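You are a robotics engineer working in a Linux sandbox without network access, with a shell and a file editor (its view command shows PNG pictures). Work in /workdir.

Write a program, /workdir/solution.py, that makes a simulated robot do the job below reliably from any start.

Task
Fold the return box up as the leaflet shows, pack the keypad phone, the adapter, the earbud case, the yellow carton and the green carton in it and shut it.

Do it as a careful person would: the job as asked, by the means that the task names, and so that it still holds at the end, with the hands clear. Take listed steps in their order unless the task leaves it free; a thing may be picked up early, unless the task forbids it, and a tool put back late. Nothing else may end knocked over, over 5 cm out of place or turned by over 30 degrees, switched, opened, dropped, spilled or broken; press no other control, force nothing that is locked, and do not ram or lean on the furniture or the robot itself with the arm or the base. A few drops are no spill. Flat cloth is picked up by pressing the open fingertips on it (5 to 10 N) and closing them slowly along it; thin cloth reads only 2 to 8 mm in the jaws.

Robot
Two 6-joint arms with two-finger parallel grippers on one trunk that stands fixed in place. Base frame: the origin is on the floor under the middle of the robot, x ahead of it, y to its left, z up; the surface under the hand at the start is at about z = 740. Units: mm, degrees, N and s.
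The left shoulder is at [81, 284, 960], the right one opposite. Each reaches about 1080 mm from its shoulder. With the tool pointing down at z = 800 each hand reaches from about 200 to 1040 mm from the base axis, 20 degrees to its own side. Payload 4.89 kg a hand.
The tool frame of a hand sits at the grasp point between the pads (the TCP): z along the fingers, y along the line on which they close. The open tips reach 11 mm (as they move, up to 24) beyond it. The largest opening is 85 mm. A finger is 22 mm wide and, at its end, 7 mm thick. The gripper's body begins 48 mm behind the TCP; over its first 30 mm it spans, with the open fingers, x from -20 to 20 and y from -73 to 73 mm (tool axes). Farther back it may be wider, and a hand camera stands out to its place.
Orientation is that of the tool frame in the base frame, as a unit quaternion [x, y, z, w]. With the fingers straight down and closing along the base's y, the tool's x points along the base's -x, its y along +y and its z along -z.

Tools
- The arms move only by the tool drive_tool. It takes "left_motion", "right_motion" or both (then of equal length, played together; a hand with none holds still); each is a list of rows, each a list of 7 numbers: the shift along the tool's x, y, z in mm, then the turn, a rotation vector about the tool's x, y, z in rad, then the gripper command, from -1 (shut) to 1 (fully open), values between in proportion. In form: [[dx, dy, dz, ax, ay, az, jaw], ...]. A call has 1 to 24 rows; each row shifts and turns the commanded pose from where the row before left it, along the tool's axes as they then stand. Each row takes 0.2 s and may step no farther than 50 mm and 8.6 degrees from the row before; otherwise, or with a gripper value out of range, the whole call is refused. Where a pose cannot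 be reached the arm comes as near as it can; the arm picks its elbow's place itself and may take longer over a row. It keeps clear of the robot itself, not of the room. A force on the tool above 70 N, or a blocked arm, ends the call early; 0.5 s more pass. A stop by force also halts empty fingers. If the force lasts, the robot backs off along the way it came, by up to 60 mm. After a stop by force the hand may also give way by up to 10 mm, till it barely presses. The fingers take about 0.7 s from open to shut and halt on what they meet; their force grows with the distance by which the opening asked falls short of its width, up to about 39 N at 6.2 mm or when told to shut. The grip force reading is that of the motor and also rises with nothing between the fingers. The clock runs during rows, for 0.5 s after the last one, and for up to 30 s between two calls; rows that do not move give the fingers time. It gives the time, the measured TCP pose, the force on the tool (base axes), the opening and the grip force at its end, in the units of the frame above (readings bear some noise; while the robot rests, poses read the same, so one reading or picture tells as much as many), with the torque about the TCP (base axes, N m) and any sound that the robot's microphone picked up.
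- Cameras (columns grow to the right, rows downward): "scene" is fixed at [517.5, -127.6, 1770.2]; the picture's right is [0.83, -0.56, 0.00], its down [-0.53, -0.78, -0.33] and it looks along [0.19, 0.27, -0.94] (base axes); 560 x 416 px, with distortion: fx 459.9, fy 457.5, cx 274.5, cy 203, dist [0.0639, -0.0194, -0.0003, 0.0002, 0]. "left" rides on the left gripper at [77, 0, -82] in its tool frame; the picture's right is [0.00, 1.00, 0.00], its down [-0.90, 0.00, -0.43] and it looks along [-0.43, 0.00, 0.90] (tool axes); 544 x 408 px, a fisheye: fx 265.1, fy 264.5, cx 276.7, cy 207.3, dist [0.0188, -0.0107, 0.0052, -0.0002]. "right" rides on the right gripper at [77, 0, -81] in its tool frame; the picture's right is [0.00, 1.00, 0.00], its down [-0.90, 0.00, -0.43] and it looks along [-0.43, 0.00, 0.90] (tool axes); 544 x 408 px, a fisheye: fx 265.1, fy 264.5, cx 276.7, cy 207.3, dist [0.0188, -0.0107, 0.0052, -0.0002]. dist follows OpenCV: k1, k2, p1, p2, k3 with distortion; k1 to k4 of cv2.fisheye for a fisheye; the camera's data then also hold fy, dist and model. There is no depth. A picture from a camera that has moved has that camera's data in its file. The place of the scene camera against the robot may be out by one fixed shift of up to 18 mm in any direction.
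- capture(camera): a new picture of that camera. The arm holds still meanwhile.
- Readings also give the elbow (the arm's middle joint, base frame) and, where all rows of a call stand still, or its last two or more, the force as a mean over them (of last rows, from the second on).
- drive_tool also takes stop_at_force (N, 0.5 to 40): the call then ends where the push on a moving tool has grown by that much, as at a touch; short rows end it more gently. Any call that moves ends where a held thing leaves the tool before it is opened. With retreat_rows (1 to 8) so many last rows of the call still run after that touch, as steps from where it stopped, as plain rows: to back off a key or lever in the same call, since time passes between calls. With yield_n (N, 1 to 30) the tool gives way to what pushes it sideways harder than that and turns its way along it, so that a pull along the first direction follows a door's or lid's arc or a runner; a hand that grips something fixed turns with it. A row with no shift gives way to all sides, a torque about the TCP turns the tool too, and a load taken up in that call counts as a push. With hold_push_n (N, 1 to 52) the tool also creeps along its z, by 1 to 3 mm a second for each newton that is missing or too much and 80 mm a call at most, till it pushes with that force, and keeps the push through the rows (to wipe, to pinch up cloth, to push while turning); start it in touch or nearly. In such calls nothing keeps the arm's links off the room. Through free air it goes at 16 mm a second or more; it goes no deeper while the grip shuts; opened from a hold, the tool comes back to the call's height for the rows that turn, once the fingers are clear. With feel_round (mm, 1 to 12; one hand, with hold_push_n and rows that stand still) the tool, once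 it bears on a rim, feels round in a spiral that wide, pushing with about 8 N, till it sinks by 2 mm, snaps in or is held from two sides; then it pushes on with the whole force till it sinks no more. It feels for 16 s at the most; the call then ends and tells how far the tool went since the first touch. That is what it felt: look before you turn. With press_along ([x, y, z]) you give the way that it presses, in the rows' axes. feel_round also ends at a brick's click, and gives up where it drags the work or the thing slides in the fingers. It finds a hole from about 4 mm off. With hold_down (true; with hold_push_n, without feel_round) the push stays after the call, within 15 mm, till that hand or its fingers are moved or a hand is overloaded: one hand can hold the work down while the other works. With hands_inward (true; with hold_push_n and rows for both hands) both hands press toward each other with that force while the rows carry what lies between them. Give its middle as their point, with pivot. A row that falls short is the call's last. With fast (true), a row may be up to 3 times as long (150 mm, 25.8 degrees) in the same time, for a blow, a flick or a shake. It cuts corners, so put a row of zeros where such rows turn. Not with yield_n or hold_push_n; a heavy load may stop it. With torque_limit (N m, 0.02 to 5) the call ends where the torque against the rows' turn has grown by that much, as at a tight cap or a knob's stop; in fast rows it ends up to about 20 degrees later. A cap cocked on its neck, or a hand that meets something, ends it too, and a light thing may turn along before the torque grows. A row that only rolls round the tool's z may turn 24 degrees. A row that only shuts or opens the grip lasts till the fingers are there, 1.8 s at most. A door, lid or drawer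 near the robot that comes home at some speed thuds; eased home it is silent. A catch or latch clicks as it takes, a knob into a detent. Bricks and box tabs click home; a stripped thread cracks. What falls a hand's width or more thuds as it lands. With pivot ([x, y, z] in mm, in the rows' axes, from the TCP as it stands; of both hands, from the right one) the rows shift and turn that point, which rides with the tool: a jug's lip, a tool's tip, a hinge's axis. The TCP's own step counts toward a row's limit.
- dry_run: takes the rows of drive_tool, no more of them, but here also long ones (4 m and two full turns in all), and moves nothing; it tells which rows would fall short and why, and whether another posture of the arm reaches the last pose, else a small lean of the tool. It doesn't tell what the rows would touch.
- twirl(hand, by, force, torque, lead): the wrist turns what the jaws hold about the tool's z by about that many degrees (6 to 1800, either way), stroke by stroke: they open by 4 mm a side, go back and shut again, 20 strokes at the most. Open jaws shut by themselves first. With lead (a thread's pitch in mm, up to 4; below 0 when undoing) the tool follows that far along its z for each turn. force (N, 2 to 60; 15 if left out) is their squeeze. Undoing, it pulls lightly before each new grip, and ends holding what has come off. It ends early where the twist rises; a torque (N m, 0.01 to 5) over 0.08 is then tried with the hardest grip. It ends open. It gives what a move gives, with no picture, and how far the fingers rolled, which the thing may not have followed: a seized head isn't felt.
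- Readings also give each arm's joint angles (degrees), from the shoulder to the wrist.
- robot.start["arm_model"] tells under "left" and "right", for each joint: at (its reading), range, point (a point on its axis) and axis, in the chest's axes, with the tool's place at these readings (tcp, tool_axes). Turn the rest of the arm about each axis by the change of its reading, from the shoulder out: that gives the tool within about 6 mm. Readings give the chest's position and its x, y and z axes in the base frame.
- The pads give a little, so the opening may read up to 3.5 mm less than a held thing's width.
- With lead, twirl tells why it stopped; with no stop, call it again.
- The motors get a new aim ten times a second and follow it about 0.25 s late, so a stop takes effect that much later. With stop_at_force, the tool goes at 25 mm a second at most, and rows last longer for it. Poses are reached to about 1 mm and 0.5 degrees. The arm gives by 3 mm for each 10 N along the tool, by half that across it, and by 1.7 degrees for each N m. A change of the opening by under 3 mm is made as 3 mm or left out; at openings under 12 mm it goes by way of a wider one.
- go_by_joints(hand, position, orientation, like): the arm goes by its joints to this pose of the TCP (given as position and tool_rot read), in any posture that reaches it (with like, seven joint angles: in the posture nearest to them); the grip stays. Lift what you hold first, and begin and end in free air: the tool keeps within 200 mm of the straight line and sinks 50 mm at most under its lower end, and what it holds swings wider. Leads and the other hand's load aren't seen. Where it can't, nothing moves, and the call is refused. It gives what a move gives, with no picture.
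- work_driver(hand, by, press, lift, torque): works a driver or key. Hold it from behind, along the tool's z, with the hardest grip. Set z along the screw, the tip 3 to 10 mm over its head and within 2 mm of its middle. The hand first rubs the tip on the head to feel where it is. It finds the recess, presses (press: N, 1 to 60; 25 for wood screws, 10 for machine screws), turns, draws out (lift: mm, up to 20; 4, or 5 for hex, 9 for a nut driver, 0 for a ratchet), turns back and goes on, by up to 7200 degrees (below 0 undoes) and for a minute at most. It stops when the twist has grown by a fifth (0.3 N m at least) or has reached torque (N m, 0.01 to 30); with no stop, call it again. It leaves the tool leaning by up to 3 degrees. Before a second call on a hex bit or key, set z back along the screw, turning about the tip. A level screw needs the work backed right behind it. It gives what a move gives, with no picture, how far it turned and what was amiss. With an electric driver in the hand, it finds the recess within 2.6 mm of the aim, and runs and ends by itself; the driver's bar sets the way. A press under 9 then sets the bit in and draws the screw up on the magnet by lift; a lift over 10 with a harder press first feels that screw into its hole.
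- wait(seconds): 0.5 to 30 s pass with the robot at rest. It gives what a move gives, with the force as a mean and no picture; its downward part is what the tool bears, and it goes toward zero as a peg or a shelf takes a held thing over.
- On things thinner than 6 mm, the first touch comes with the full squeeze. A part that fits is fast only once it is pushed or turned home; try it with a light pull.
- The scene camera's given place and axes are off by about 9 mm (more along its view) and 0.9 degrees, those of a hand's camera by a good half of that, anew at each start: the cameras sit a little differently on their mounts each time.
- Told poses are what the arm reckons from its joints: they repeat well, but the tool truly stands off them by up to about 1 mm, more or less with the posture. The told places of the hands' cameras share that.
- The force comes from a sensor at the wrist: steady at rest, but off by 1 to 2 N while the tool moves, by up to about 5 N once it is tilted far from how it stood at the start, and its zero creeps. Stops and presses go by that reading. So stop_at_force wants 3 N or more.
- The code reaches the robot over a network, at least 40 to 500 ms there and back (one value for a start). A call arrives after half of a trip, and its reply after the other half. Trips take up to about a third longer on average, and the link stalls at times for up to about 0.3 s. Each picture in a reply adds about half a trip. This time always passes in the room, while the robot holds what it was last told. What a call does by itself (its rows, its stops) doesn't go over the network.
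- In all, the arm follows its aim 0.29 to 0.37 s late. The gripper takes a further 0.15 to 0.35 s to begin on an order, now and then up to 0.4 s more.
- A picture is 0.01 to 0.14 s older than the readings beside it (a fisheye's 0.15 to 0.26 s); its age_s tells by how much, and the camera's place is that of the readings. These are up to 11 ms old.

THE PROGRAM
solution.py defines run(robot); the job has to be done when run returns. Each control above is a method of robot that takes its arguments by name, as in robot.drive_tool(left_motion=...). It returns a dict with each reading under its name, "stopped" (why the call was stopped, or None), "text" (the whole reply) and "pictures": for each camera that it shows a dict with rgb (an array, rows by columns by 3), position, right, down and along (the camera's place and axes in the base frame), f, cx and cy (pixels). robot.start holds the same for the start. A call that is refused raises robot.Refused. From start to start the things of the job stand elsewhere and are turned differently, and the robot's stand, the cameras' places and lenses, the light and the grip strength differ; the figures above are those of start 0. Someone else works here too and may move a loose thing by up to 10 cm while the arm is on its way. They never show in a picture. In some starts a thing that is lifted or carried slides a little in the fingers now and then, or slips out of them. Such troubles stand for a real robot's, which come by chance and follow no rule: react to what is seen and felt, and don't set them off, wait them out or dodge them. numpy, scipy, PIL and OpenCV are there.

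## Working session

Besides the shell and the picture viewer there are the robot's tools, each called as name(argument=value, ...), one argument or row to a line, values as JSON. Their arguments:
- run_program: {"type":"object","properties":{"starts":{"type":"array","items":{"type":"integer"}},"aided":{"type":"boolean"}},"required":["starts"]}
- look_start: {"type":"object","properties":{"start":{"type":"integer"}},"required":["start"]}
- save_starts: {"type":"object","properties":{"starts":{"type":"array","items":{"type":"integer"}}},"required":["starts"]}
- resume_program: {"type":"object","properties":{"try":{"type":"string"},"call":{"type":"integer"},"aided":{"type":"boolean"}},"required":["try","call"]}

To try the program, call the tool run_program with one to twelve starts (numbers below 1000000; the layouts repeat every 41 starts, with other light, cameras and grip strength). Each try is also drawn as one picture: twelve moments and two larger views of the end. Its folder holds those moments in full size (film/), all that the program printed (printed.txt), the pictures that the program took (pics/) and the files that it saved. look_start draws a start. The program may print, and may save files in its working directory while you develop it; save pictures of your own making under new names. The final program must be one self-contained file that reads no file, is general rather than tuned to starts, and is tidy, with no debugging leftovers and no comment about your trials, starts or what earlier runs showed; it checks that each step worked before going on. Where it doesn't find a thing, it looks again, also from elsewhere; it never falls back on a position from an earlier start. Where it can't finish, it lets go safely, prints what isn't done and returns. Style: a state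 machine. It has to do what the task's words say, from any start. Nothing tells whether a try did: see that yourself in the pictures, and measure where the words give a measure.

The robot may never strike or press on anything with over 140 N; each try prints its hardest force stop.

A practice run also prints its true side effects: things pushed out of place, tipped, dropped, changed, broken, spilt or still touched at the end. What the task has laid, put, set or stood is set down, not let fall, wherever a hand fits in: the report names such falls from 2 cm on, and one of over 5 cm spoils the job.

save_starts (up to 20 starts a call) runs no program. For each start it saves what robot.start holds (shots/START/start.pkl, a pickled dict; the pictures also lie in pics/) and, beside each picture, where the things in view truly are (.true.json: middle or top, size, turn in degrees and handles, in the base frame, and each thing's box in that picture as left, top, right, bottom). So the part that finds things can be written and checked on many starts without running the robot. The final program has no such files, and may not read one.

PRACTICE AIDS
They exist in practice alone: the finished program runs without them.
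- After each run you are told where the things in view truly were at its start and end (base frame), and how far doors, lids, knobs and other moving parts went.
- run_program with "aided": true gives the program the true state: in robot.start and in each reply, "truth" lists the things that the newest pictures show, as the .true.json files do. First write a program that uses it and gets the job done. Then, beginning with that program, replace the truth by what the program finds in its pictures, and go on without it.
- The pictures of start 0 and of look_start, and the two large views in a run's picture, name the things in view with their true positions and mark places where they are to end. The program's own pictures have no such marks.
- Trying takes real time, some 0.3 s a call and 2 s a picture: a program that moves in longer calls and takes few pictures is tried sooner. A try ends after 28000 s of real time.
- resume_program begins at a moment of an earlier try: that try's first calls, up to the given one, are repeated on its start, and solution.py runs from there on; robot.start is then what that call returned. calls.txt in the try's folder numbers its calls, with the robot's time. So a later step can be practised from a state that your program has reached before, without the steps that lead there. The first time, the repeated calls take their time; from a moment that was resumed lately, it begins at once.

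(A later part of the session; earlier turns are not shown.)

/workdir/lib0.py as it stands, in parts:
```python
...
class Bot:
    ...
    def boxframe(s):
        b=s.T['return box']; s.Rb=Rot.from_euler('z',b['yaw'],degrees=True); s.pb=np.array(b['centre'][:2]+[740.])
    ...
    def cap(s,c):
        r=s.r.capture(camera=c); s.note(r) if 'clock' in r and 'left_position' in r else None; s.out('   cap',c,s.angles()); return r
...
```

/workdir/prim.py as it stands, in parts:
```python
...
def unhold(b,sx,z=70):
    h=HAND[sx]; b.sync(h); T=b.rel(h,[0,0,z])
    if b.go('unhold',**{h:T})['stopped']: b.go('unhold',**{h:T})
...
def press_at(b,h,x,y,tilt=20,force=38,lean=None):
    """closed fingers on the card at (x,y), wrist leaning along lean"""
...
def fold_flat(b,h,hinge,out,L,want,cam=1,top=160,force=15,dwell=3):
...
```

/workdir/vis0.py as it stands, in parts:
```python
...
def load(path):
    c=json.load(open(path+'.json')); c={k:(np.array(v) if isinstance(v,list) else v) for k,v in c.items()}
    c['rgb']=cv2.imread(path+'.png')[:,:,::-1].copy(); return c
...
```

```bash
cd /workdir && sed -n '83,95p' runs/024_start21/calls.txt | tr '\n' ';'; python3 -c "
import pickle
s=pickle.load(open('shots/21/start.pkl','rb'))
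import pprint; pprint.pprint(s['arm_model']['right'],width=200)"; cat > e1.py <<'EOF'
def run(robot):
    b=Bot(robot); b.cap('scene'); b.boxframe(); P=b.P
    press_at(b,'right',15,150,tilt=30,force=50)
    fold_flat(b,'left',(-65,212.6),(0,1),33.4,20,cam=-1)
    b.cap('scene'); b.boxframe()
    fold_flat(b,'left',(-117.1,165),(-1,0),32.9,11)
    b.cap('scene'); b.boxframe()
    press_at(b,'left',-45,145,tilt=20); unhold(b,1)
    fold_flat(b,'right',(117.1,165),(1,0),32.9,11)
    b.cap('scene'); b.cap('right')
EOF
cat lib0.py prim.py e1.py > solution.py
```

```text
83 167.9 s capture;84 170.3 s drive_tool;85 172.0 s drive_tool;86 174.4 s drive_tool;87 176.2 s drive_tool;88 178.7 s drive_tool;89 180.2 s drive_tool;90 181.5 s drive_tool;91 181.8 s capture;92 184.0 s drive_tool;93 185.6 s drive_tool;94 187.9 s drive_tool;95 191.4 s drive_tool;{'at': [4.59, 8.47, 0.0, 92.52, 100.99, 90.01, 4.6],
 'axis': [[0.0, 0.0, 1.0], [-0.08, 0.9968, 0.0], [0.0, 0.0, 0.0], [-0.08, 0.9968, 0.0], [0.08, -0.9968, 0.0], [-0.9968, -0.08, 0.0], [0.0001, -0.0001, -1.0]],
 'point': [[60.0, -420.0, 0.0], [49.0, -282.4, 0.0], [49.0, -282.4, 0.0], [121.9, -408.0, 420.4], [505.4, -377.2, 345.6], [495.3, -250.6, 345.6], [595.0, -242.6, 245.6]],
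 'range': [[-170.0, 170.0], [-95.0, 112.0], [0.0, 0.0], [2.0, 164.0], [-66.0, 273.0], [-170.0, 170.0], [-175.0, 175.0]],
 'slides': [False, False, False, False, False, False, False],
 'tcp': [595.0, -242.6, 103.6],
 'tool_axes': [[-1.0, 0.0002, -0.0001], [0.0002, 1.0, -0.0001], [0.0001, -0.0001, -1.0]]}
```

```bash
cd /workdir && ls && cat lib0.py && cat prim.py && cat e1.py
```

```text
e1.py
geo.py
last.sh
lib0.py
mont.py
o41.py
pics
prim.py
runs
shots
solution.py
start0
tab.py
v
vis0.py
import numpy as np, time
from scipy.spatial.transform import Rotation as Rot
np.set_printoptions(formatter={'float':lambda v:'%.1f'%v},linewidth=200)
H=('left','right')
def frame(z,y):
    z=np.array(z,float); z/=np.linalg.norm(z); y=np.array(y,float); y-=z*(y@z); y/=np.linalg.norm(y)
    return Rot.from_matrix(np.c_[np.cross(y,z),y,z])
class Bot:
    def __init__(s,robot):
        s.r=robot; s.last=robot.start; s.cmd={}; s.jaw={}; s.T={}; s.lines=[]
        for h in H:
            s.sync(h); s.jaw[h]=float(np.clip(s.last[h+'_gripper_width']/42.5-1,-1,1))
            if s.jaw[h]<-.95: s.jaw[h]=-1
            if s.jaw[h]>.95: s.jaw[h]=1
        s.note(s.last)
    def meas(s,h): return np.array(s.last[h+'_position'],float),Rot.from_quat(s.last[h+'_tool_rot'])
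    def sync(s,h): s.cmd[h]=s.meas(h)
    def note(s,r):
        s.last=r; s.seen=[]
        for t in r.get('truth') or []: s.T[t['name'].replace('return box ','')]=t; s.seen.append(t['name'].replace('return box ',''))
    def out(s,*a):
        s.lines.append(' '.join(str(x) for x in a)); open('log.txt','w').write('\n'.join(s.lines)+'\n')
    def angles(s):
        ab=lambda n:''.join(w[0] for w in n.split()).upper()
        b=s.T.get('return box')
        old=s.__dict__.setdefault('old',{}); new={ab(n):round(t['now']) for n,t in sorted(s.T.items()) if 'now' in t and n in s.seen}
        ch=' '.join(f'{k}={v}' for k,v in new.items() if abs(old.get(k,0)-v)>=1 and (abs(v)>1 or abs(old.get(k,0))>1)); old.update(new)
        return ch+(" b%.0f,%.0f,%.0f"%(*(s.B(b['centre'])[:2] if hasattr(s,'pb') else (0,0)),b['yaw'])+(f" tilt{b['tilt']}" if b['tilt'] else '') if b and 'return box' in s.seen else '')
    def boxframe(s):
        b=s.T['return box']; s.Rb=Rot.from_euler('z',b['yaw'],degrees=True); s.pb=np.array(b['centre'][:2]+[740.])
    def W(s,p): return s.pb+s.Rb.apply(p)
    def B(s,p): return s.Rb.inv().apply(np.array(p)-s.pb)
    def log(s,tag='',hands=H):
        r=s.last; o=f"[{r['clock']:.1f}] {tag}"
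        for h in hands:
            p=np.array(r[h+'_position']); f=np.array(r[h+'_wrist_force'])
            if hasattr(s,'pb'): p=s.B(p); f=s.Rb.inv().apply(f)
            o+=f" {h[0]}:{p} F{f} w{r[h+'_gripper_width']:.0f}"+(f" g{r[h+'_grip_force']:.0f}" if r[h+'_grip_force']>3 else '')
        ex=[l[:(14 if 'as was asked' in l else 150)] for l in r['text'].split('\n') if not l.startswith(('clock','left_','right_','chest','left joints','right joints','truth'))]
        s.out(o,s.angles(),' | '.join(ex)[:400])
    def go(s,tag='',step=45,ang=8,hold=0,**kw):
        """left/right: list of (p,R[,jaw]) waypoints; equal number when both"""
        W={h:kw.pop(h) for h in H if h in kw}
        W={h:(w if isinstance(w,list) else [w]) for h,w in W.items()}
        rows={h:[] for h in W}; cur={h:s.cmd[h] for h in W}
        for i in range(len(next(iter(W.values())))):
            n=1
            for h in W:
                p,R=W[h][i][:2]; p0,R0=cur[h]
                n=max(n,int(np.ceil(np.linalg.norm(p-p0)/step)),int(np.ceil(np.degrees((R0.inv()*R).magnitude())/ang)))
            for h in W:
                p,R=W[h][i][:2]; p0,R0=cur[h]; p=np.array(p,float)
                if len(W[h][i])>2: s.jaw[h]=W[h][i][2]
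                rv=(R0.inv()*R).as_rotvec()
                for k in range(n):
                    Ri=R0*Rot.from_rotvec(rv*k/n)
                    rows[h].append([float(v) for v in list(Ri.inv().apply((p-p0)/n))+list(rv/n)+[s.jaw[h]]])
                cur[h]=(p,R)
        for h in W: rows[h]+=[[0.]*6+[s.jaw[h]]]*hold
        N=len(next(iter(rows.values())))
        for a in range(0,N,24):
            r=s.r.drive_tool(**{h+'_motion':rows[h][a:a+24] for h in W},**kw); s.note(r)
            if r['stopped']: break
        for h in W:
            if r['stopped'] and "on the row's line" in r['stopped'] and len(W[h])==1 and np.linalg.norm(cur[h][0]-s.cmd[h][0])>.1:
                p0=s.cmd[h][0]; d=cur[h][0]-p0; t=(s.meas(h)[0]-p0)@d/(d@d)
                s.cmd[h]=(p0+t*d,s.cmd[h][1]*Rot.from_rotvec(t*(s.cmd[h][1].inv()*cur[h][1]).as_rotvec()))
            elif r['stopped'] or 'hold_push_n' in kw or 'out of reach' in r['text']: s.sync(h)
            else:
                s.cmd[h]=cur[h]
                if np.linalg.norm(r[h+'_wrist_force'])<3.5 and np.linalg.norm(s.meas(h)[0]-cur[h][0])>1.8: s.out('   resync',h,s.meas(h)[0]-cur[h][0]); s.sync(h)
        s.log(tag,list(W))
        if r['stopped'] and 'passed its limit' in r['stopped']: raise SystemExit
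        return r
    def cap(s,c):
        r=s.r.capture(camera=c); s.note(r) if 'clock' in r and 'left_position' in r else None; s.out('   cap',c,s.angles()); return r
    def P(s,p,z=(0,0,-1),y=(-1,0,0),jaw=None,tip=(0,0,0)):
        R=s.Rb*frame(z,y); q=s.W(p)-R.apply(tip)
        return (q,R) if jaw is None else (q,R,jaw)

    def rel(s,h,d): return (s.cmd[h][0]+s.Rb.apply(d),s.cmd[h][1])
    def along(s,h,d): return [float(v) for v in s.cmd[h][1].inv().apply(s.Rb.apply(np.array(d,float)/np.linalg.norm(d)))]
def tipz(w): return 24-(56.95-np.sqrt(57.15**2-(w/2-4.9)**2))*0.96
HAND={1:'right',-1:'left'}
rad=np.radians
def hold(b,sx,x=50,y=0,tilt=20,force=38):
    h=HAND[sx]; t=rad(tilt)
    Q=lambda z:b.P((sx*x,y,z),z=(-sx*np.sin(t),0,-np.cos(t)),y=(0,-sx,0),jaw=.5,tip=(11,0,17.6))
    b.go('hold above',**{h:[Q(70),Q(12)]})
    b.go('hold touch',**{h:Q(-5)},stop_at_force=4)
    b.go('hold',**{h:b.cmd[h]},hold=6,hold_push_n=force,hold_down=True,press_along=b.along(h,[0,0,-1]))
def unhold(b,sx,z=70):
    h=HAND[sx]; b.sync(h); T=b.rel(h,[0,0,z])
    if b.go('unhold',**{h:T})['stopped']: b.go('unhold',**{h:T})
def side(b,sx,top=158):
    h=HAND[sx]
    Q=lambda x,z:b.P((sx*x,0,z),y=(0,-sx,0),tip=(-11,0,24),jaw=-1)
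    b.go('side above',**{h:[Q(168,70),Q(168,6)]})
    b.go('touch',**{h:Q(168,-8)},stop_at_force=3)
    z0=b.B(b.meas(h)[0])[2]-24
    b.go('in',**{h:Q(152,z0-.5)},stop_at_force=7)
    x0=sx*b.B(b.meas(h)[0])[0]-11-40.5
    b.out('hinge',x0,z0)
    L=40.5
    def arc(a):
        t=rad(a)
        if a<=90: return Q(x0+L*np.cos(t)+1.5*np.sin(t)-np.interp(a,[0,30,60],[4,3.5,0]),z0+min(L*np.sin(t)-.5-a/8,30))
        return Q(x0+32*np.cos(t)+1.5*np.sin(t),z0+1.5+32*np.sin(t)-1.5*np.cos(t))
    b.go('arc',**{h:[arc(a) for a in (0,0,2,5,8,12,16,22,30)]})
    b.go('arc',**{h:[arc(a) for a in (40,50,60)]})
    b.go('arc',**{h:[arc(a) for a in (75,90,105,120,135,145,top)]})
    b.go('rel',**{h:[arc(a) for a in (140,120,100)]+[Q(128,35),Q(150,50)]})
def ear(b,sx,sy,top=158,z=12,dwell=0):
    h=HAND[sx]
    def Q(a,z,r=33):
        t=rad(a); d=np.array([-sx*np.sin(t),sy*np.cos(t)]); n=np.array([sx*np.cos(t),sy*np.sin(t)])
        c=np.array([sx*122.5,sy*57.2])+r*d+n*(1.4+11*abs(n[0])+7*abs(n[1]))
        return b.P((c[0],c[1],z),y=(0,-sx,0),tip=(0,0,24),jaw=-1)
    b.go('ear above',**{h:[Q(-45,55),Q(-45,z+10)]})
    b.go('ear',**{h:[Q(a,z+10*(a<0)) for a in list(range(-30,top-5,15))+[top]]},hold=dwell)
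    b.go('rel',**{h:[Q(a,z) for a in (140,120,100,80,70)]+[Q(70,55)]})
def catch(b,h,Q,edge,want=7):
    """Q(u,z): pose with finger face at u along outward direction; returns edge position and table height"""
    b.go('above',**{h:[Q(edge+7,70),Q(edge+7,6)]})
    b.go('touch',**{h:Q(edge+7,-8)},stop_at_force=3)
    o=Q(0,0)[0]; u=Q(1,0)[0]-o
    z0=(b.meas(h)[0]-o)[2]
    f0=np.array(b.last[h+'_wrist_force'])
    c=edge-want/2.7-.3
    b.go('in',**{h:[Q(edge+7,z0-.6),Q(edge+2,z0-.6),Q(c,z0-.6)]},step=3)
    for i in range(4):
        f=(np.array(b.last[h+'_wrist_force'])-f0)@u
        if f>want-2: break
        c-=2; b.go('in',**{h:Q(c,z0-.6)})
    return (b.meas(h)[0]-o)@u,z0,c
def chain(a,be,d):
    """point on the outer face of the inner wall, d from its hinge: (u outward, z)"""
    u=lambda t:np.array([np.cos(rad(t)),np.sin(rad(t))])
    return np.array([60.6,1.5])+41.1*u(a)+6.7*u(a+be/2)+d*u(a+be)+1.5*u(a+be-90)
def front1(b,x=25):
    h='right'
    Q=lambda u,z:b.P((x,-u,z),y=(-1,0,0),tip=(-11,0,24),jaw=-1)
    e,z0,c=catch(b,h,Q,146.5,7)
    def arc(a,be,slip,pre):
        p=chain(a,be,38.1); return Q(p[0]+e-146.5-pre,z0+p[1]-.5-slip)
    def face(a,be,d=27):
        p=chain(a,be,d); return Q(p[0]+e-146.5,z0+p[1])
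    b.go('arc',**{h:[arc(*a) for a in ((1,1,0,3),(3,2,0,3),(5,3,0,3),(7,5,0,3),(10,7,0,3),(13,9,.5,3),(16,12,1,3),(18,14,1,3))]})
    b.go('dwell',**{h:b.cmd[h]},hold=12)
    b.go('back',**{h:[Q(155,38),Q(155,z0+1)]})
    b.go('in',**{h:[Q(c-.5,z0+1)]},step=4)
    S=6
    b.go('arc',**{h:[arc(*a) for a in ((7,3,S,3),(10,6,S,3),(13,9,S,3),(17,12,S,3),(21,16,S,3))]})
    b.go('arc',**{h:[arc(*a) for a in ((25,20,S,3),(28,26,S,3))]})
    b.go('arc',**{h:[arc(*a) for a in ((30,33,S+1,3),(31,42,S+3,2))]})
    b.go('arc',**{h:[arc(*a) for a in ((31,50,11,1),(31,59,12,1))]})
    for a,be in ((32,75),(45,90),(60,95),(75,100),(90,105),(90,120)): b.go(f'face{a},{be}',**{h:face(a,be)})
    b.go('rel',**{h:[face(80,90),face(60,70),face(40,45),Q(140,75)]})
def two(b,h,x,lo,up):
    """pose of the open gripper whose pad tips lie at lo and up (Y,z)"""
    lo=np.array(lo,float); up=np.array(up,float); d=up-lo; w=np.linalg.norm(d); d/=w; m=(lo+up)/2
    sx=1 if h=='right' else -1
    return b.P((x,m[0],m[1]),z=(0,d[1],-d[0]),y=(0,-sx*d[0],-sx*d[1]),jaw=float(min(1,w/42.5-1)),tip=(0,0,tipz(min(w,85))))
def front2(b,x=25):
    h='right'; T=lambda lo,up:two(b,h,x,lo,up)
    b.go('pre',**{h:T((-170,50),(-135,85))})
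    b.go('pre',**{h:T((-150,25),(-112,60))})
    for lo,up in (((-120,22),(-85,60)),((-100,22),(-65,58)),((-80,22),(-48,54)),((-63,22),(-30,46))):
        b.go('over',**{h:T(lo,up)})
    b.cap('scene'); b.cap('right')
    for be in (110,130,150,165,180):
        t=rad(be-90); up=np.array([-54,42.6])+24*np.array([np.cos(t),-np.sin(t)])+1.5*np.array([np.sin(t),np.cos(t)])
        b.go(f'roll{be}',**{h:T((-62.5,20),up)})
    b.cap('scene'); b.cap('right')
    b.go('pinch',**{h:b.cmd[h]+(-1,)})
    b.go('open',**{h:b.cmd[h]+(0,)})
    b.go('up',**{h:b.rel(h,[0,0,80])})
def hold1(b,sx,x=55,y=10,tilt=20,force=38,cam=-1):
    """closed fingers, closing along X, leaning to own side"""
    h=HAND[sx]; t=rad(tilt)
    Q=lambda z:b.P((sx*x,y,z),z=(-sx*np.sin(t),0,-np.cos(t)),y=(cam,0,0),jaw=-1,tip=(0,7*sx*cam,24))
    b.go('hold above',**{h:[Q(70),Q(10)]})
    b.go('hold touch',**{h:Q(-8)},stop_at_force=4)
    b.go('hold',**{h:b.cmd[h]},hold=6,hold_push_n=force,hold_down=True,press_along=b.along(h,[0,0,-1]))
def front_side(b,sx=1,d=21,want=9):
    h=HAND[sx]
    Q=lambda x,u,z:b.P((sx*x,-u-7,z),y=(0,-sx,0),tip=(-11,0,24),jaw=-1)
    u0=chain(0,0,d)[0]
    e,z0,c=catch(b,h,lambda x,z:Q(x,u0,z),116.4,want)
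    b.out('edge',e,z0,c)
    def arc(a):
        p=chain(a,np.interp(a,[0,10,25,55],[0,5,10,12]),d); return Q(c,p[0],z0+p[1]-.5)
    b.go('arc',**{h:[arc(a) for a in (1,3,5,8,12,16,20,25,30,37,45,52,60,68,76)]})
    b.go('arc',**{h:[arc(a) for a in (82,88)]})
    b.go('rel',**{h:[arc(a) for a in (80,70,60,50)]+[Q(130,120,60)]})
def roll(b,x=25,sx=1):
    h=HAND[sx]; T=lambda lo,up:two(b,h,x*sx,lo,up)
    e=np.array([1,1])/2**.5
    def face(a,be,w,d=26):
        p=chain(a,be,d); up=np.array([-p[0],p[1]])-e*np.interp(a+be,[125,145],[7,0])
        return T(up-w*e,up)
    b.go('pre',**{h:[T((-165,70),(-155,80)),face(20,0,14)]})
    b.go('push',**{h:[face(*a) for a in ((40,0,14),(55,5,18),(70,10,24),(85,15,30),(90,30,36))]})
    b.go('push',**{h:[face(*a) for a in ((90,45,40),(90,60,42))]})
    b.go('push',**{h:[face(*a) for a in ((90,75,43),(90,90,43))]})
    b.cap('scene'); b.cap(h)
    for be in (110,130,150,165,180):
        p=chain(90,be,26)
        b.go(f'roll{be}',**{h:T((-62.5,np.interp(be,[90,180],[20,16])),(-p[0],p[1]))})
    b.cap('scene'); b.cap(h)
    b.go('pinch',**{h:b.cmd[h]+(-1,)})
    b.go('open',**{h:b.cmd[h]+(0,)})
    b.go('up',**{h:b.rel(h,[0,0,80])})
def brace(b,sx,y=10,force=38,xo=121.5,w=80,cam=1):
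    """outer finger stands the side upright, inner finger presses the base"""
    h=HAND[sx]; j=w/42.5-1
    Q=lambda x,z:b.P((sx*(x-w/2),y,z),y=(cam,0,0),jaw=j,tip=(0,0,tipz(w)))
    b.go('brace above',**{h:[Q(143,70),Q(143,10)]})
    b.go('brace in',**{h:[Q(xo,10)]},step=8)
    b.go('brace touch',**{h:Q(xo,-8)},stop_at_force=4)
    b.go('brace',**{h:b.cmd[h]},hold=6,hold_push_n=force,hold_down=True,press_along=b.along(h,[0,0,-1]))
def chain3(a,w,i,d,push=0):
    """point on the outer face of the inner wall: (Y,z)"""
    u=lambda t:np.array([-np.cos(rad(t)),np.sin(rad(t))])
    return np.array([-60.6,1.5])+41.1*u(a)+6.7*u(a+w)+d*u(a+w+i)+(1.5-push)*u(a+w+i-90)
def roll(b,x=40,sx=1,d=27):
    h=HAND[sx]; T=lambda lo,up:two(b,h,x*sx,lo,up)
    e=np.array([1,1])/2**.5
    def face(a,w,i,op,push=0):
        up=chain3(a,w,i,d+np.interp(a+w+i,[125,145],[3,0]),push)-e*np.interp(a+w+i,[125,145],[7,0])
        return T(up-op*e,up)
    b.go('pre',**{h:[T((-165,70),(-155,80)),face(20,0,0,14)]})
    b.go('push',**{h:[face(*a) for a in ((40,0,0,14),(55,3,2,18),(70,6,4,24),(85,8,7,30,1),(90,20,10,36,2),(90,35,12,38,2),(90,50,12,40,2))]})
    def fold(a,w,i,push,zl=18):
        return T((-62.1-(zl-1.5)*np.tan(rad(90-a))-.5,zl),chain3(a,w,i,d,push))
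    for a in ((89,65,12,3),(87,80,12,3),(86,84,14,3),(87,86,22,3),(87,88,35,3),(88,88,50,3),(88,90,65,3),(89,90,80,3),(90,90,90,1)):
        b.go(f'fold{a}',**{h:fold(*a)})
    b.cap('scene'); b.cap(h)
    b.go('pinch',**{h:b.cmd[h]+(-1,)})
    b.go('open',**{h:b.cmd[h]+(0,)})
    b.go('up',**{h:b.rel(h,[0,0,80])})
def start_no():
    import os,re
    return int(re.search(r'start(\d+)',os.getcwd()).group(1))
def side(b,sx,top=135,force=0,dwell=0,r=34):
    h=HAND[sx]
    Q=lambda x,z:b.P((sx*x,0,z),y=(0,-sx,0),tip=(-11,0,24),jaw=-1)
    e,z0,c=catch(b,h,Q,161.8,9)
    x0=121.6; L=40.2; pre=161.8-c
    def arc(a):
        t=rad(a)
        if a<=90: return Q(x0+L*np.cos(t)+1.5*np.sin(t)-pre*np.interp(a,[0,30,60],[1,.9,0]),z0+min(L*np.sin(t)-.5-a/8,30))
        return Q(x0+r*np.cos(t)+1.5*np.sin(t),z0+1.5+r*np.sin(t)-1.5*np.cos(t))
    b.go('arc',**{h:[arc(a) for a in (0,2,5,8,12,16,22,30,40,50,60)]})
    b.go('arc',**{h:[arc(a) for a in (75,90,105,120,top)]})
    if force:
        b.go('press',**{h:[arc(top+10)]})
        b.go('press',**{h:b.cmd[h]},hold=6,hold_push_n=force,hold_down=True)
        b.note(b.r.wait(seconds=dwell)); b.log('dwell',[h])
    b.sync(h); T=[arc(a) for a in (135,120,100)]+[Q(128,45),Q(150,60)]
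    if b.go('rel',**{h:T})['stopped']: b.go('rel',**{h:T})
def ear(b,sx,sy,top=158,z=14,dwell=0):
    h=HAND[sx]
    def Q(a,z,r=33):
        t=rad(a); d=np.array([-sx*np.sin(t),sy*np.cos(t)]); n=np.array([sx*np.cos(t),sy*np.sin(t)])
        c=np.array([sx*121.6,sy*57.2])+r*d+n*(1.4+11*abs(n[0])+7*abs(n[1]))
        return b.P((c[0],c[1],z),y=(0,-sx,0),tip=(0,0,24),jaw=-1)
    b.go('ear above',**{h:[Q(-75,55),Q(-75,22)]})
    b.go('ear',**{h:[Q(a,22 if a<0 else z) for a in list(range(-60,top-5,15))+[top]]},hold=dwell)
    b.go('rel',**{h:[Q(a,z) for a in (140,120,100,80,70)]+[Q(70,55)]})
def roll(b,x=40,sx=1,d=27):
    h=HAND[sx]; T=lambda lo,up:two(b,h,x*sx,lo,up)
    e=np.array([1,1])/2**.5
    def face(a,w,i,op,push=0):
        up=chain3(a,w,i,d+np.interp(a+w+i,[125,145],[3,0]),push)-e*np.interp(a+w+i,[125,145],[7,0])
        return T(up-op*e,up)
    b.go('pre',**{h:[T((-165,70),(-155,80)),face(20,0,0,14)]})
    b.go('push',**{h:[face(*a) for a in ((40,0,0,14),(55,3,2,18),(70,6,4,24),(85,8,7,30,1),(90,20,10,36,2),(90,35,12,38,2),(90,50,12,40,2))]})
    def fold(a,w,i,push,zl=18):
        return T((-62.1-(zl-1.5)*np.tan(rad(90-a))-.5,zl),chain3(a,w,i,d,push))
    for a in ((87,65,12,3),(85,80,12,3),(86,84,14,3),(87,86,22,3),(87,88,35,3),(88,88,50,3),(88,90,65,3),(89,90,80,3),(90,90,90,1)):
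        b.go(f'fold{a}',**{h:fold(*a)})
    b.cap('scene'); b.cap(h)
    b.go('pinch',**{h:b.cmd[h]+(-1,)})
    b.go('open',**{h:b.cmd[h]+(0,)})
    b.go('up',**{h:b.rel(h,[0,0,80])})
def roll(b,x=40,sx=1,d=27):
    h=HAND[sx]; T=lambda lo,up:two(b,h,x*sx,lo,up)
    e=np.array([1,1])/2**.5
    def face(a,w,i,op,push=0):
        up=chain3(a,w,i,d+np.interp(a+w+i,[125,145],[3,0]),push)-e*np.interp(a+w+i,[125,145],[7,0])
        return T(up-op*e,up)
    b.go('pre',**{h:[T((-165,70),(-155,80)),face(20,0,0,14)]})
    b.go('push',**{h:[face(*a) for a in ((40,0,0,14),(55,3,2,18),(70,6,4,24),(85,8,7,30,1),(90,20,10,36,2),(90,35,12,38,2),(89,50,12,40,2))]})
    def fold(a,w,i,push,zl=20):
        return T((-62.1-(zl-1.5)*np.tan(rad(90-max(a,87)))-.5,zl),chain3(a,w,i,d,push))
    for a in ((85,65,12,3),(83,84,12,3),(83,90,18,3),(85,90,30,3),(86,90,42,3),(87,90,52,3)):
        b.go(f'fold{a}',**{h:fold(*a)})
    for w in (24,19,14,9):
        b.go(f'close{w}',**{h:T((-62.6,22),(-62.6+w,22))},hold=2)
    b.go('pinch',**{h:b.cmd[h]+(-1,)})
    b.cap('scene'); b.cap(h)
    b.go('open',**{h:b.cmd[h]+(-.3,)})
    b.go('up',**{h:b.rel(h,[0,0,80])})
def press_at(b,h,x,y,tilt=20,force=38,lean=None):
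    """closed fingers on the card at (x,y), wrist leaning along lean"""
    lean=np.array(lean if lean is not None else (1 if h=='right' else -1,0),float); lean/=np.linalg.norm(lean); t=rad(tilt)
    sx=1 if lean[0]>0 else -1
    z=(-lean[0]*np.sin(t),-lean[1]*np.sin(t),-np.cos(t))
    Q=lambda zz:b.P((x,y,zz),z=z,y=(-sx*lean[0],-sx*lean[1],0),jaw=-1,tip=(0,-7*sx,24))
    b.go('hold above',**{h:[Q(70),Q(10)]})
    b.go('hold touch',**{h:Q(-8)},stop_at_force=4)
    b.go('hold',**{h:b.cmd[h]},hold=6,hold_push_n=force,hold_down=True,press_along=b.along(h,[0,0,-1]))
def fold_flat(b,h,hinge,out,L,want,cam=1,top=160,force=15,dwell=3):
    hinge=np.array(hinge,float); o=np.array(out,float); r=L-6
    Q=lambda u,z:b.P((*(hinge+u*o),z),y=(cam*o[1],-cam*o[0],0),tip=(-11*cam,0,24),jaw=-1)
    e,z0,c=catch(b,h,Q,L,want); pre=L-c
    def arc(a):
        t=rad(a)
        if a<=90: return Q(L*np.cos(t)+1.5*np.sin(t)-pre*np.interp(a,[0,30,60],[1,.9,0]),z0+min(L*np.sin(t)-.5-a/8*L/40,L*.75))
        return Q(r*np.cos(t)+1.5*np.sin(t),z0+1.5+r*np.sin(t)-1.5*np.cos(t))
    b.go('arc',**{h:[arc(a) for a in (0,2,5,8,12,16,22,30)]})
    b.go('arc',**{h:[arc(a) for a in (40,50,60)]})
    b.go('arc',**{h:[arc(a) for a in (75,90,105,120,135,150,top)]})
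    b.go('press',**{h:[arc(180)]},hold=int(dwell*5))
    T=[arc(a) for a in (150,135,120,100)]+[Q(8,45)]
    b.go('rel',**{h:T})
def drag(b,h,d,x=40):
    sx=1 if h=='right' else -1
    Q=lambda z,j:b.P((x*sx,-57.3,z),y=(0,-sx,0),jaw=j,tip=(0,0,24))
    b.go('above',**{h:[Q(70,-.3),Q(12,-.3)]})
    b.go('grip',**{h:Q(12,-1)})
    b.go('drag',**{h:b.rel(h,d)},step=15)
    b.go('open',**{h:b.cmd[h]+(-.3,)})
    b.go('up',**{h:b.rel(h,[0,0,70])})
def run(robot):
    b=Bot(robot); b.cap('scene'); b.boxframe(); P=b.P
    press_at(b,'right',15,150,tilt=30,force=50)
    fold_flat(b,'left',(-65,212.6),(0,1),33.4,20,cam=-1)
    b.cap('scene'); b.boxframe()
    fold_flat(b,'left',(-117.1,165),(-1,0),32.9,11)
    b.cap('scene'); b.boxframe()
    press_at(b,'left',-45,145,tilt=20); unhold(b,1)
    fold_flat(b,'right',(117.1,165),(1,0),32.9,11)
    b.cap('scene'); b.cap('right')
```

```bash
cd /workdir && cat last.sh mont.py vis0.py tab.py; ls runs | tail -30
```

```text
for d in $(ls -d /workdir/runs/* | tail -${1:-1}); do echo $d; cat $(find $d -name log.txt) | cut -c1-260; done
import cv2,numpy as np,sys,glob,os
# mont.py [rundir|last] pattern... ; montage of pics
a=sys.argv[1:]
d=a[0] if a and a[0].startswith('runs') else sorted(glob.glob('runs/*'))[-1]
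a=[x for x in a if not x.startswith('runs')]
sc=1.0; cols=3
for x in list(a):
    if x.startswith('x'): sc=float(x[1:]); a.remove(x)
    elif x.startswith('c') and x[1:].isdigit(): cols=int(x[1:]); a.remove(x)
fs=[]
for p in (a or ['*']):
    if p=='film': fs+=sorted(glob.glob(d+'/film/*.png'))
    else: fs+=[f for f in sorted(glob.glob(f'{d}/pics/{p}*.png')) if p!='*' or '/000_' not in f]
ims=[]
for f in fs:
    im=cv2.imread(f)
    if 'left' in f or 'right' in f: im=cv2.rotate(im,cv2.ROTATE_180)
    im=cv2.resize(im,(int(544*sc),int(408*sc)),interpolation=cv2.INTER_CUBIC if sc>1 else cv2.INTER_AREA)
    cv2.putText(im,os.path.basename(f)[:-4],(5,18),0,.6,(0,255,255),2); ims.append(im)
while len(ims)%cols: ims.append(np.zeros_like(ims[0]))
cv2.imwrite('v/a.png',np.vstack([np.hstack(ims[i:i+cols]) for i in range(0,len(ims),cols)]))
print(d,len(fs))
import numpy as np,cv2,json
def load(path):
    c=json.load(open(path+'.json')); c={k:(np.array(v) if isinstance(v,list) else v) for k,v in c.items()}
    c['rgb']=cv2.imread(path+'.png')[:,:,::-1].copy(); return c
def project(c,P):
    d=np.asarray(P,float)-c['position']; x=d@c['right']; y=d@c['down']; z=d@c['along']; k=c['dist']
    if c['model']=='fisheye':
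        r=np.hypot(x,y)+1e-9; t=np.arctan2(r,z); s=t*(1+k[0]*t**2+k[1]*t**4+k[2]*t**6+k[3]*t**8)/r; u,v=x*s,y*s
    else:
        x=x/z;y=y/z;r2=x*x+y*y;s=1+k[0]*r2+k[1]*r2**2+k[4]*r2**3
        u=x*s+2*k[2]*x*y+k[3]*(r2+2*x*x); v=y*s+k[2]*(r2+2*y*y)+2*k[3]*x*y
    return np.stack([c['f']*u+c['cx'],c['fy']*v+c['cy']],-1)
def ortho(c,pb,yaw,xr,yr,res,z):
    X,Y=np.meshgrid(np.arange(xr[0],xr[1],res),np.arange(yr[1],yr[0],-res)); a=np.radians(yaw)
    P=np.stack([pb[0]+X*np.cos(a)-Y*np.sin(a),pb[1]+X*np.sin(a)+Y*np.cos(a),0*X+z],-1)
    uv=project(c,P).astype(np.float32)
    return cv2.remap(c['rgb'],uv[...,0],uv[...,1],cv2.INTER_CUBIC)
import json,glob,os
for s in sorted(int(x) for x in os.listdir('shots')):
    T={}
    for c in ['scene','left','right']:
        for t in json.load(open(f'shots/{s}/pics/000_{c}.true.json'))['things']: T[t['name']]=t
    b=T.get('return box')
    line=f"{s:3d} box {b['centre'][:2]} {b['size']} y{b['yaw']:.0f} in {T['return box inside']['size'] if 'return box inside' in T else None}"
    for n in ['keypad phone','adapter','earbud case','yellow carton','green carton']:
        t=T.get(n)
        line+=f" | {n[:3]} "+(f"{t['centre'][0]:.0f},{t['centre'][1]:.0f} {[int(v) for v in t['size']]} {t['yaw']:.0f}" if t else 'None')
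    print(line)
    names=set(T)
    globals().setdefault('al',set()).update(names)
print(al)
002_start1
005_start21
006_start21
007_start21
008_start21
009_start21
010_start21
010_start24
011_start21
012_start21
013_start21
014_start21
015_start21
016_start21
017_start21
018_start18
018_start21
018_start24
018_start34
019_start21
019_start34
020_start21
021_start21
022_start21
023_start21
024_start21
```

resume_program(
  try="runs/024_start21",
  call=90,
  aided=true,
)

```text
start 21: the program ran to its end; ended at 262 s after 37 calls; force stops 0; side effects: return box lid is still touched; picture: runs/025_start21/film.png
truly, at the start (base frame, mm): return box middle [745.0, 44.0, 741.0], turned -89.0 degrees; keypad phone middle [623.0, -291.0, 748.0], turned 102.0 degrees; return box inside top [747.0, 44.0, 743.0], turned -89.0 degrees; adapter middle [846.0, 409.0, 749.0], turned 136.0 degrees; earbud case middle [931.0, 258.0, 749.0], turned -31.0 degrees; yellow carton middle [855.0, -261.0, 749.0], turned -113.0 degrees; green carton middle [836.0, 336.0, 748.0], turned 110.0 degrees; return box right front ear middle [666.0, -99.0, 741.0], turned to 0.0 degrees (shut 90.0, open 0.0); return box right side middle [748.0, -98.0, 741.0], turned to 0.0 degrees (shut 90.0, open 0.0); return box right back ear middle [829.0, -96.0, 741.0], turned to 0.0 degrees (shut 90.0, open 0.0); return box inner wall middle [617.0, 42.0, 741.0], turned to -0.0 degrees (shut 90.0, open 0.0); return box wall top middle [640.0, 42.0, 741.0], turned to -0.0 degrees (shut 90.0, open 0.0); return box front wall middle [664.0, 43.0, 741.0], turned to -0.0 degrees (shut 90.0, open 0.0)
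truly, at the end (base frame, mm): return box middle [637.0, 43.0, 742.0], turned -89.0 degrees; keypad phone middle [623.0, -291.0, 748.0], turned 102.0 degrees; return box inside top [639.0, 43.0, 743.0], turned -89.0 degrees; adapter middle [846.0, 409.0, 749.0], turned 136.0 degrees; earbud case middle [931.0, 258.0, 749.0], turned -31.0 degrees; yellow carton middle [855.0, -261.0, 749.0], turned -113.0 degrees; green carton middle [836.0, 336.0, 748.0], turned 110.0 degrees; return box lid middle [795.0, 46.0, 741.0], turned to 0.2 degrees (shut 90.0, open 0.0); return box right lid wing middle [799.0, -69.0, 756.0], turned to 98.3 degrees (shut 90.0, open 0.0); return box left lid wing middle [795.0, 160.0, 756.0], turned to 98.3 degrees (shut 90.0, open 0.0); return box lid flap middle [848.0, 47.0, 758.0], turned to 98.3 degrees (shut 90.0, open 0.0); return box back wall middle [719.0, 44.0, 741.0], turned to -0.2 degrees (shut 90.0, open 0.0); return box left back ear middle [694.0, 142.0, 762.0], turned to 88.5 degrees (shut 90.0, open 0.0); return box right back ear middle [696.0, -54.0, 762.0], turned to 89.6 degrees (shut 90.0, open 0.0); return box left side middle [635.0, 164.0, 762.0], turned to 90.7 degrees (shut 90.0, open 0.0); return box right side middle [639.0, -78.0, 762.0], turned to 90.7 degrees (shut 90.0, open 0.0)
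truly, parts that move: return box right front ear turns from 90 (shut) to 0 (open) degrees: 0 at the start, 0 to 0 on the way, 0 at the end; return box right side turns from 90 (shut) to 0 (open) degrees: 0 at the start, 0 to 90.7 on the way, 90.7 at the end; return box right back ear turns from 90 (shut) to 0 (open) degrees: 0 at the start, 0 to 89.7 on the way, 89.6 at the end; return box inner wall turns from 90 (shut) to 0 (open) degrees: -0 at the start, -0 to 98.4 on the way, 96.7 at the end; return box wall top turns from 90 (shut) to 0 (open) degrees: -0 at the start, -0 to 82.2 on the way, 82.2 at the end; return box front wall turns from 90 (shut) to 0 (open) degrees: -0 at the start, -0 to 89.5 on the way, 89.3 at the end; return box left back ear turns from 90 (shut) to 0 (open) degrees: 88.6 at the start, 88.5 to 88.6 on the way, 88.5 at the end; return box left side turns from 90 (shut) to 0 (open) degrees: 90.8 at the start, 90.7 to 90.8 on the way, 90.7 at the end
```

```bash
cd /workdir && ./last.sh | grep -v 'above\|touch'; python3 mont.py x1.2 c2 '*scene' 
```

```text
/workdir/runs/025_start21
   cap scene FW=89 IW=97 LBE=89 LS=91 RBE=90 RS=91 WT=82 b0,0,-89
[189.5] hold r:[20.4 150.2 23.7] F[2.2 -17.1 49.7] w0 g21  b0,0,-89 
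[196.5] in l:[-65.8 255.5 25.3] F[1.3 19.8 0.5] w0 g19 LF=2 b0,0,-89 
[199.1] arc l:[-65.6 252.4 38.6] F[1.1 17.8 0.4] w0 g19 LF=26 b0,0,-89 
[200.6] arc l:[-65.6 245.8 48.7] F[0.1 11.5 3.3] w0 g19 LF=44 b0,0,-89 
[202.9] arc l:[-64.9 199.1 38.2] F[-1.1 -0.3 5.7] w0 g19 LF=155 b0,0,-89 
[207.0] press l:[-65.0 196.8 30.5] F[0.3 0.1 8.3] w0 g19 LF=172 b0,0,-89 
[208.9] rel l:[-65.0 231.8 69.0] F[-0.3 -0.5 0.0] w0 g23 LF=98 b0,0,-89 
   cap scene  b0,0,-89
[216.6] in l:[-160.2 165.5 24.0] F[-8.6 -1.6 2.5] w0 g19  b0,0,-89 
[217.8] in l:[-160.1 165.5 24.0] F[-14.6 -3.5 3.3] w0 g19  b0,0,-89 
[220.3] arc l:[-158.0 165.6 35.8] F[-14.0 -0.6 0.1] w0 g19 LLW=22 b0,0,-89 
[221.8] arc l:[-150.3 165.3 48.0] F[-12.0 -1.3 6.3] w0 g19 LLW=47 b0,0,-89 
[224.1] arc l:[-104.8 165.6 37.0] F[-3.3 0.7 2.5] w0 g19 LLW=156 b0,0,-89 
[228.2] press l:[-102.2 165.9 30.0] F[-4.3 -1.8 7.4] w0 g19 LLW=172 b0,0,-89 
[230.2] rel l:[-136.0 165.1 68.6] F[-0.1 -0.3 0.3] w0 g24 LLW=98 b0,0,-89 
   cap scene  b0,0,-89
[239.0] hold l:[-46.0 145.1 25.1] F[-1.2 -10.9 37.5] w0 g23  b0,1,-89 
   resync right [-1.1 1.7 -27.0]
[241.3] unhold r:[18.5 150.2 66.4] F[-0.6 -0.8 -0.2] w0 g21  b0,1,-89 
[248.5] in r:[161.0 166.1 24.0] F[13.2 -0.8 3.3] w0 g19  b0,1,-89 
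[251.1] arc r:[158.9 166.4 35.8] F[14.3 1.4 0.5] w0 g19 RLW=22 b0,1,-89 
[252.6] arc r:[149.0 166.7 48.6] F[8.8 0.1 4.7] w0 g19 RLW=54 b0,1,-89 
[254.9] arc r:[103.6 166.0 37.3] F[2.2 1.3 2.3] w0 g19 RLW=157 b0,1,-89 
[259.1] press r:[101.2 165.6 30.4] F[2.8 -0.8 6.4] w0 g20 RLW=172 b0,1,-89 
[261.0] rel r:[136.1 165.5 68.4] F[0.1 0.3 -0.6] w0 g21 RLW=98 b0,1,-89 
   cap scene  b0,1,-89
   cap right  b0,1,-89
runs/025_start21 4
```

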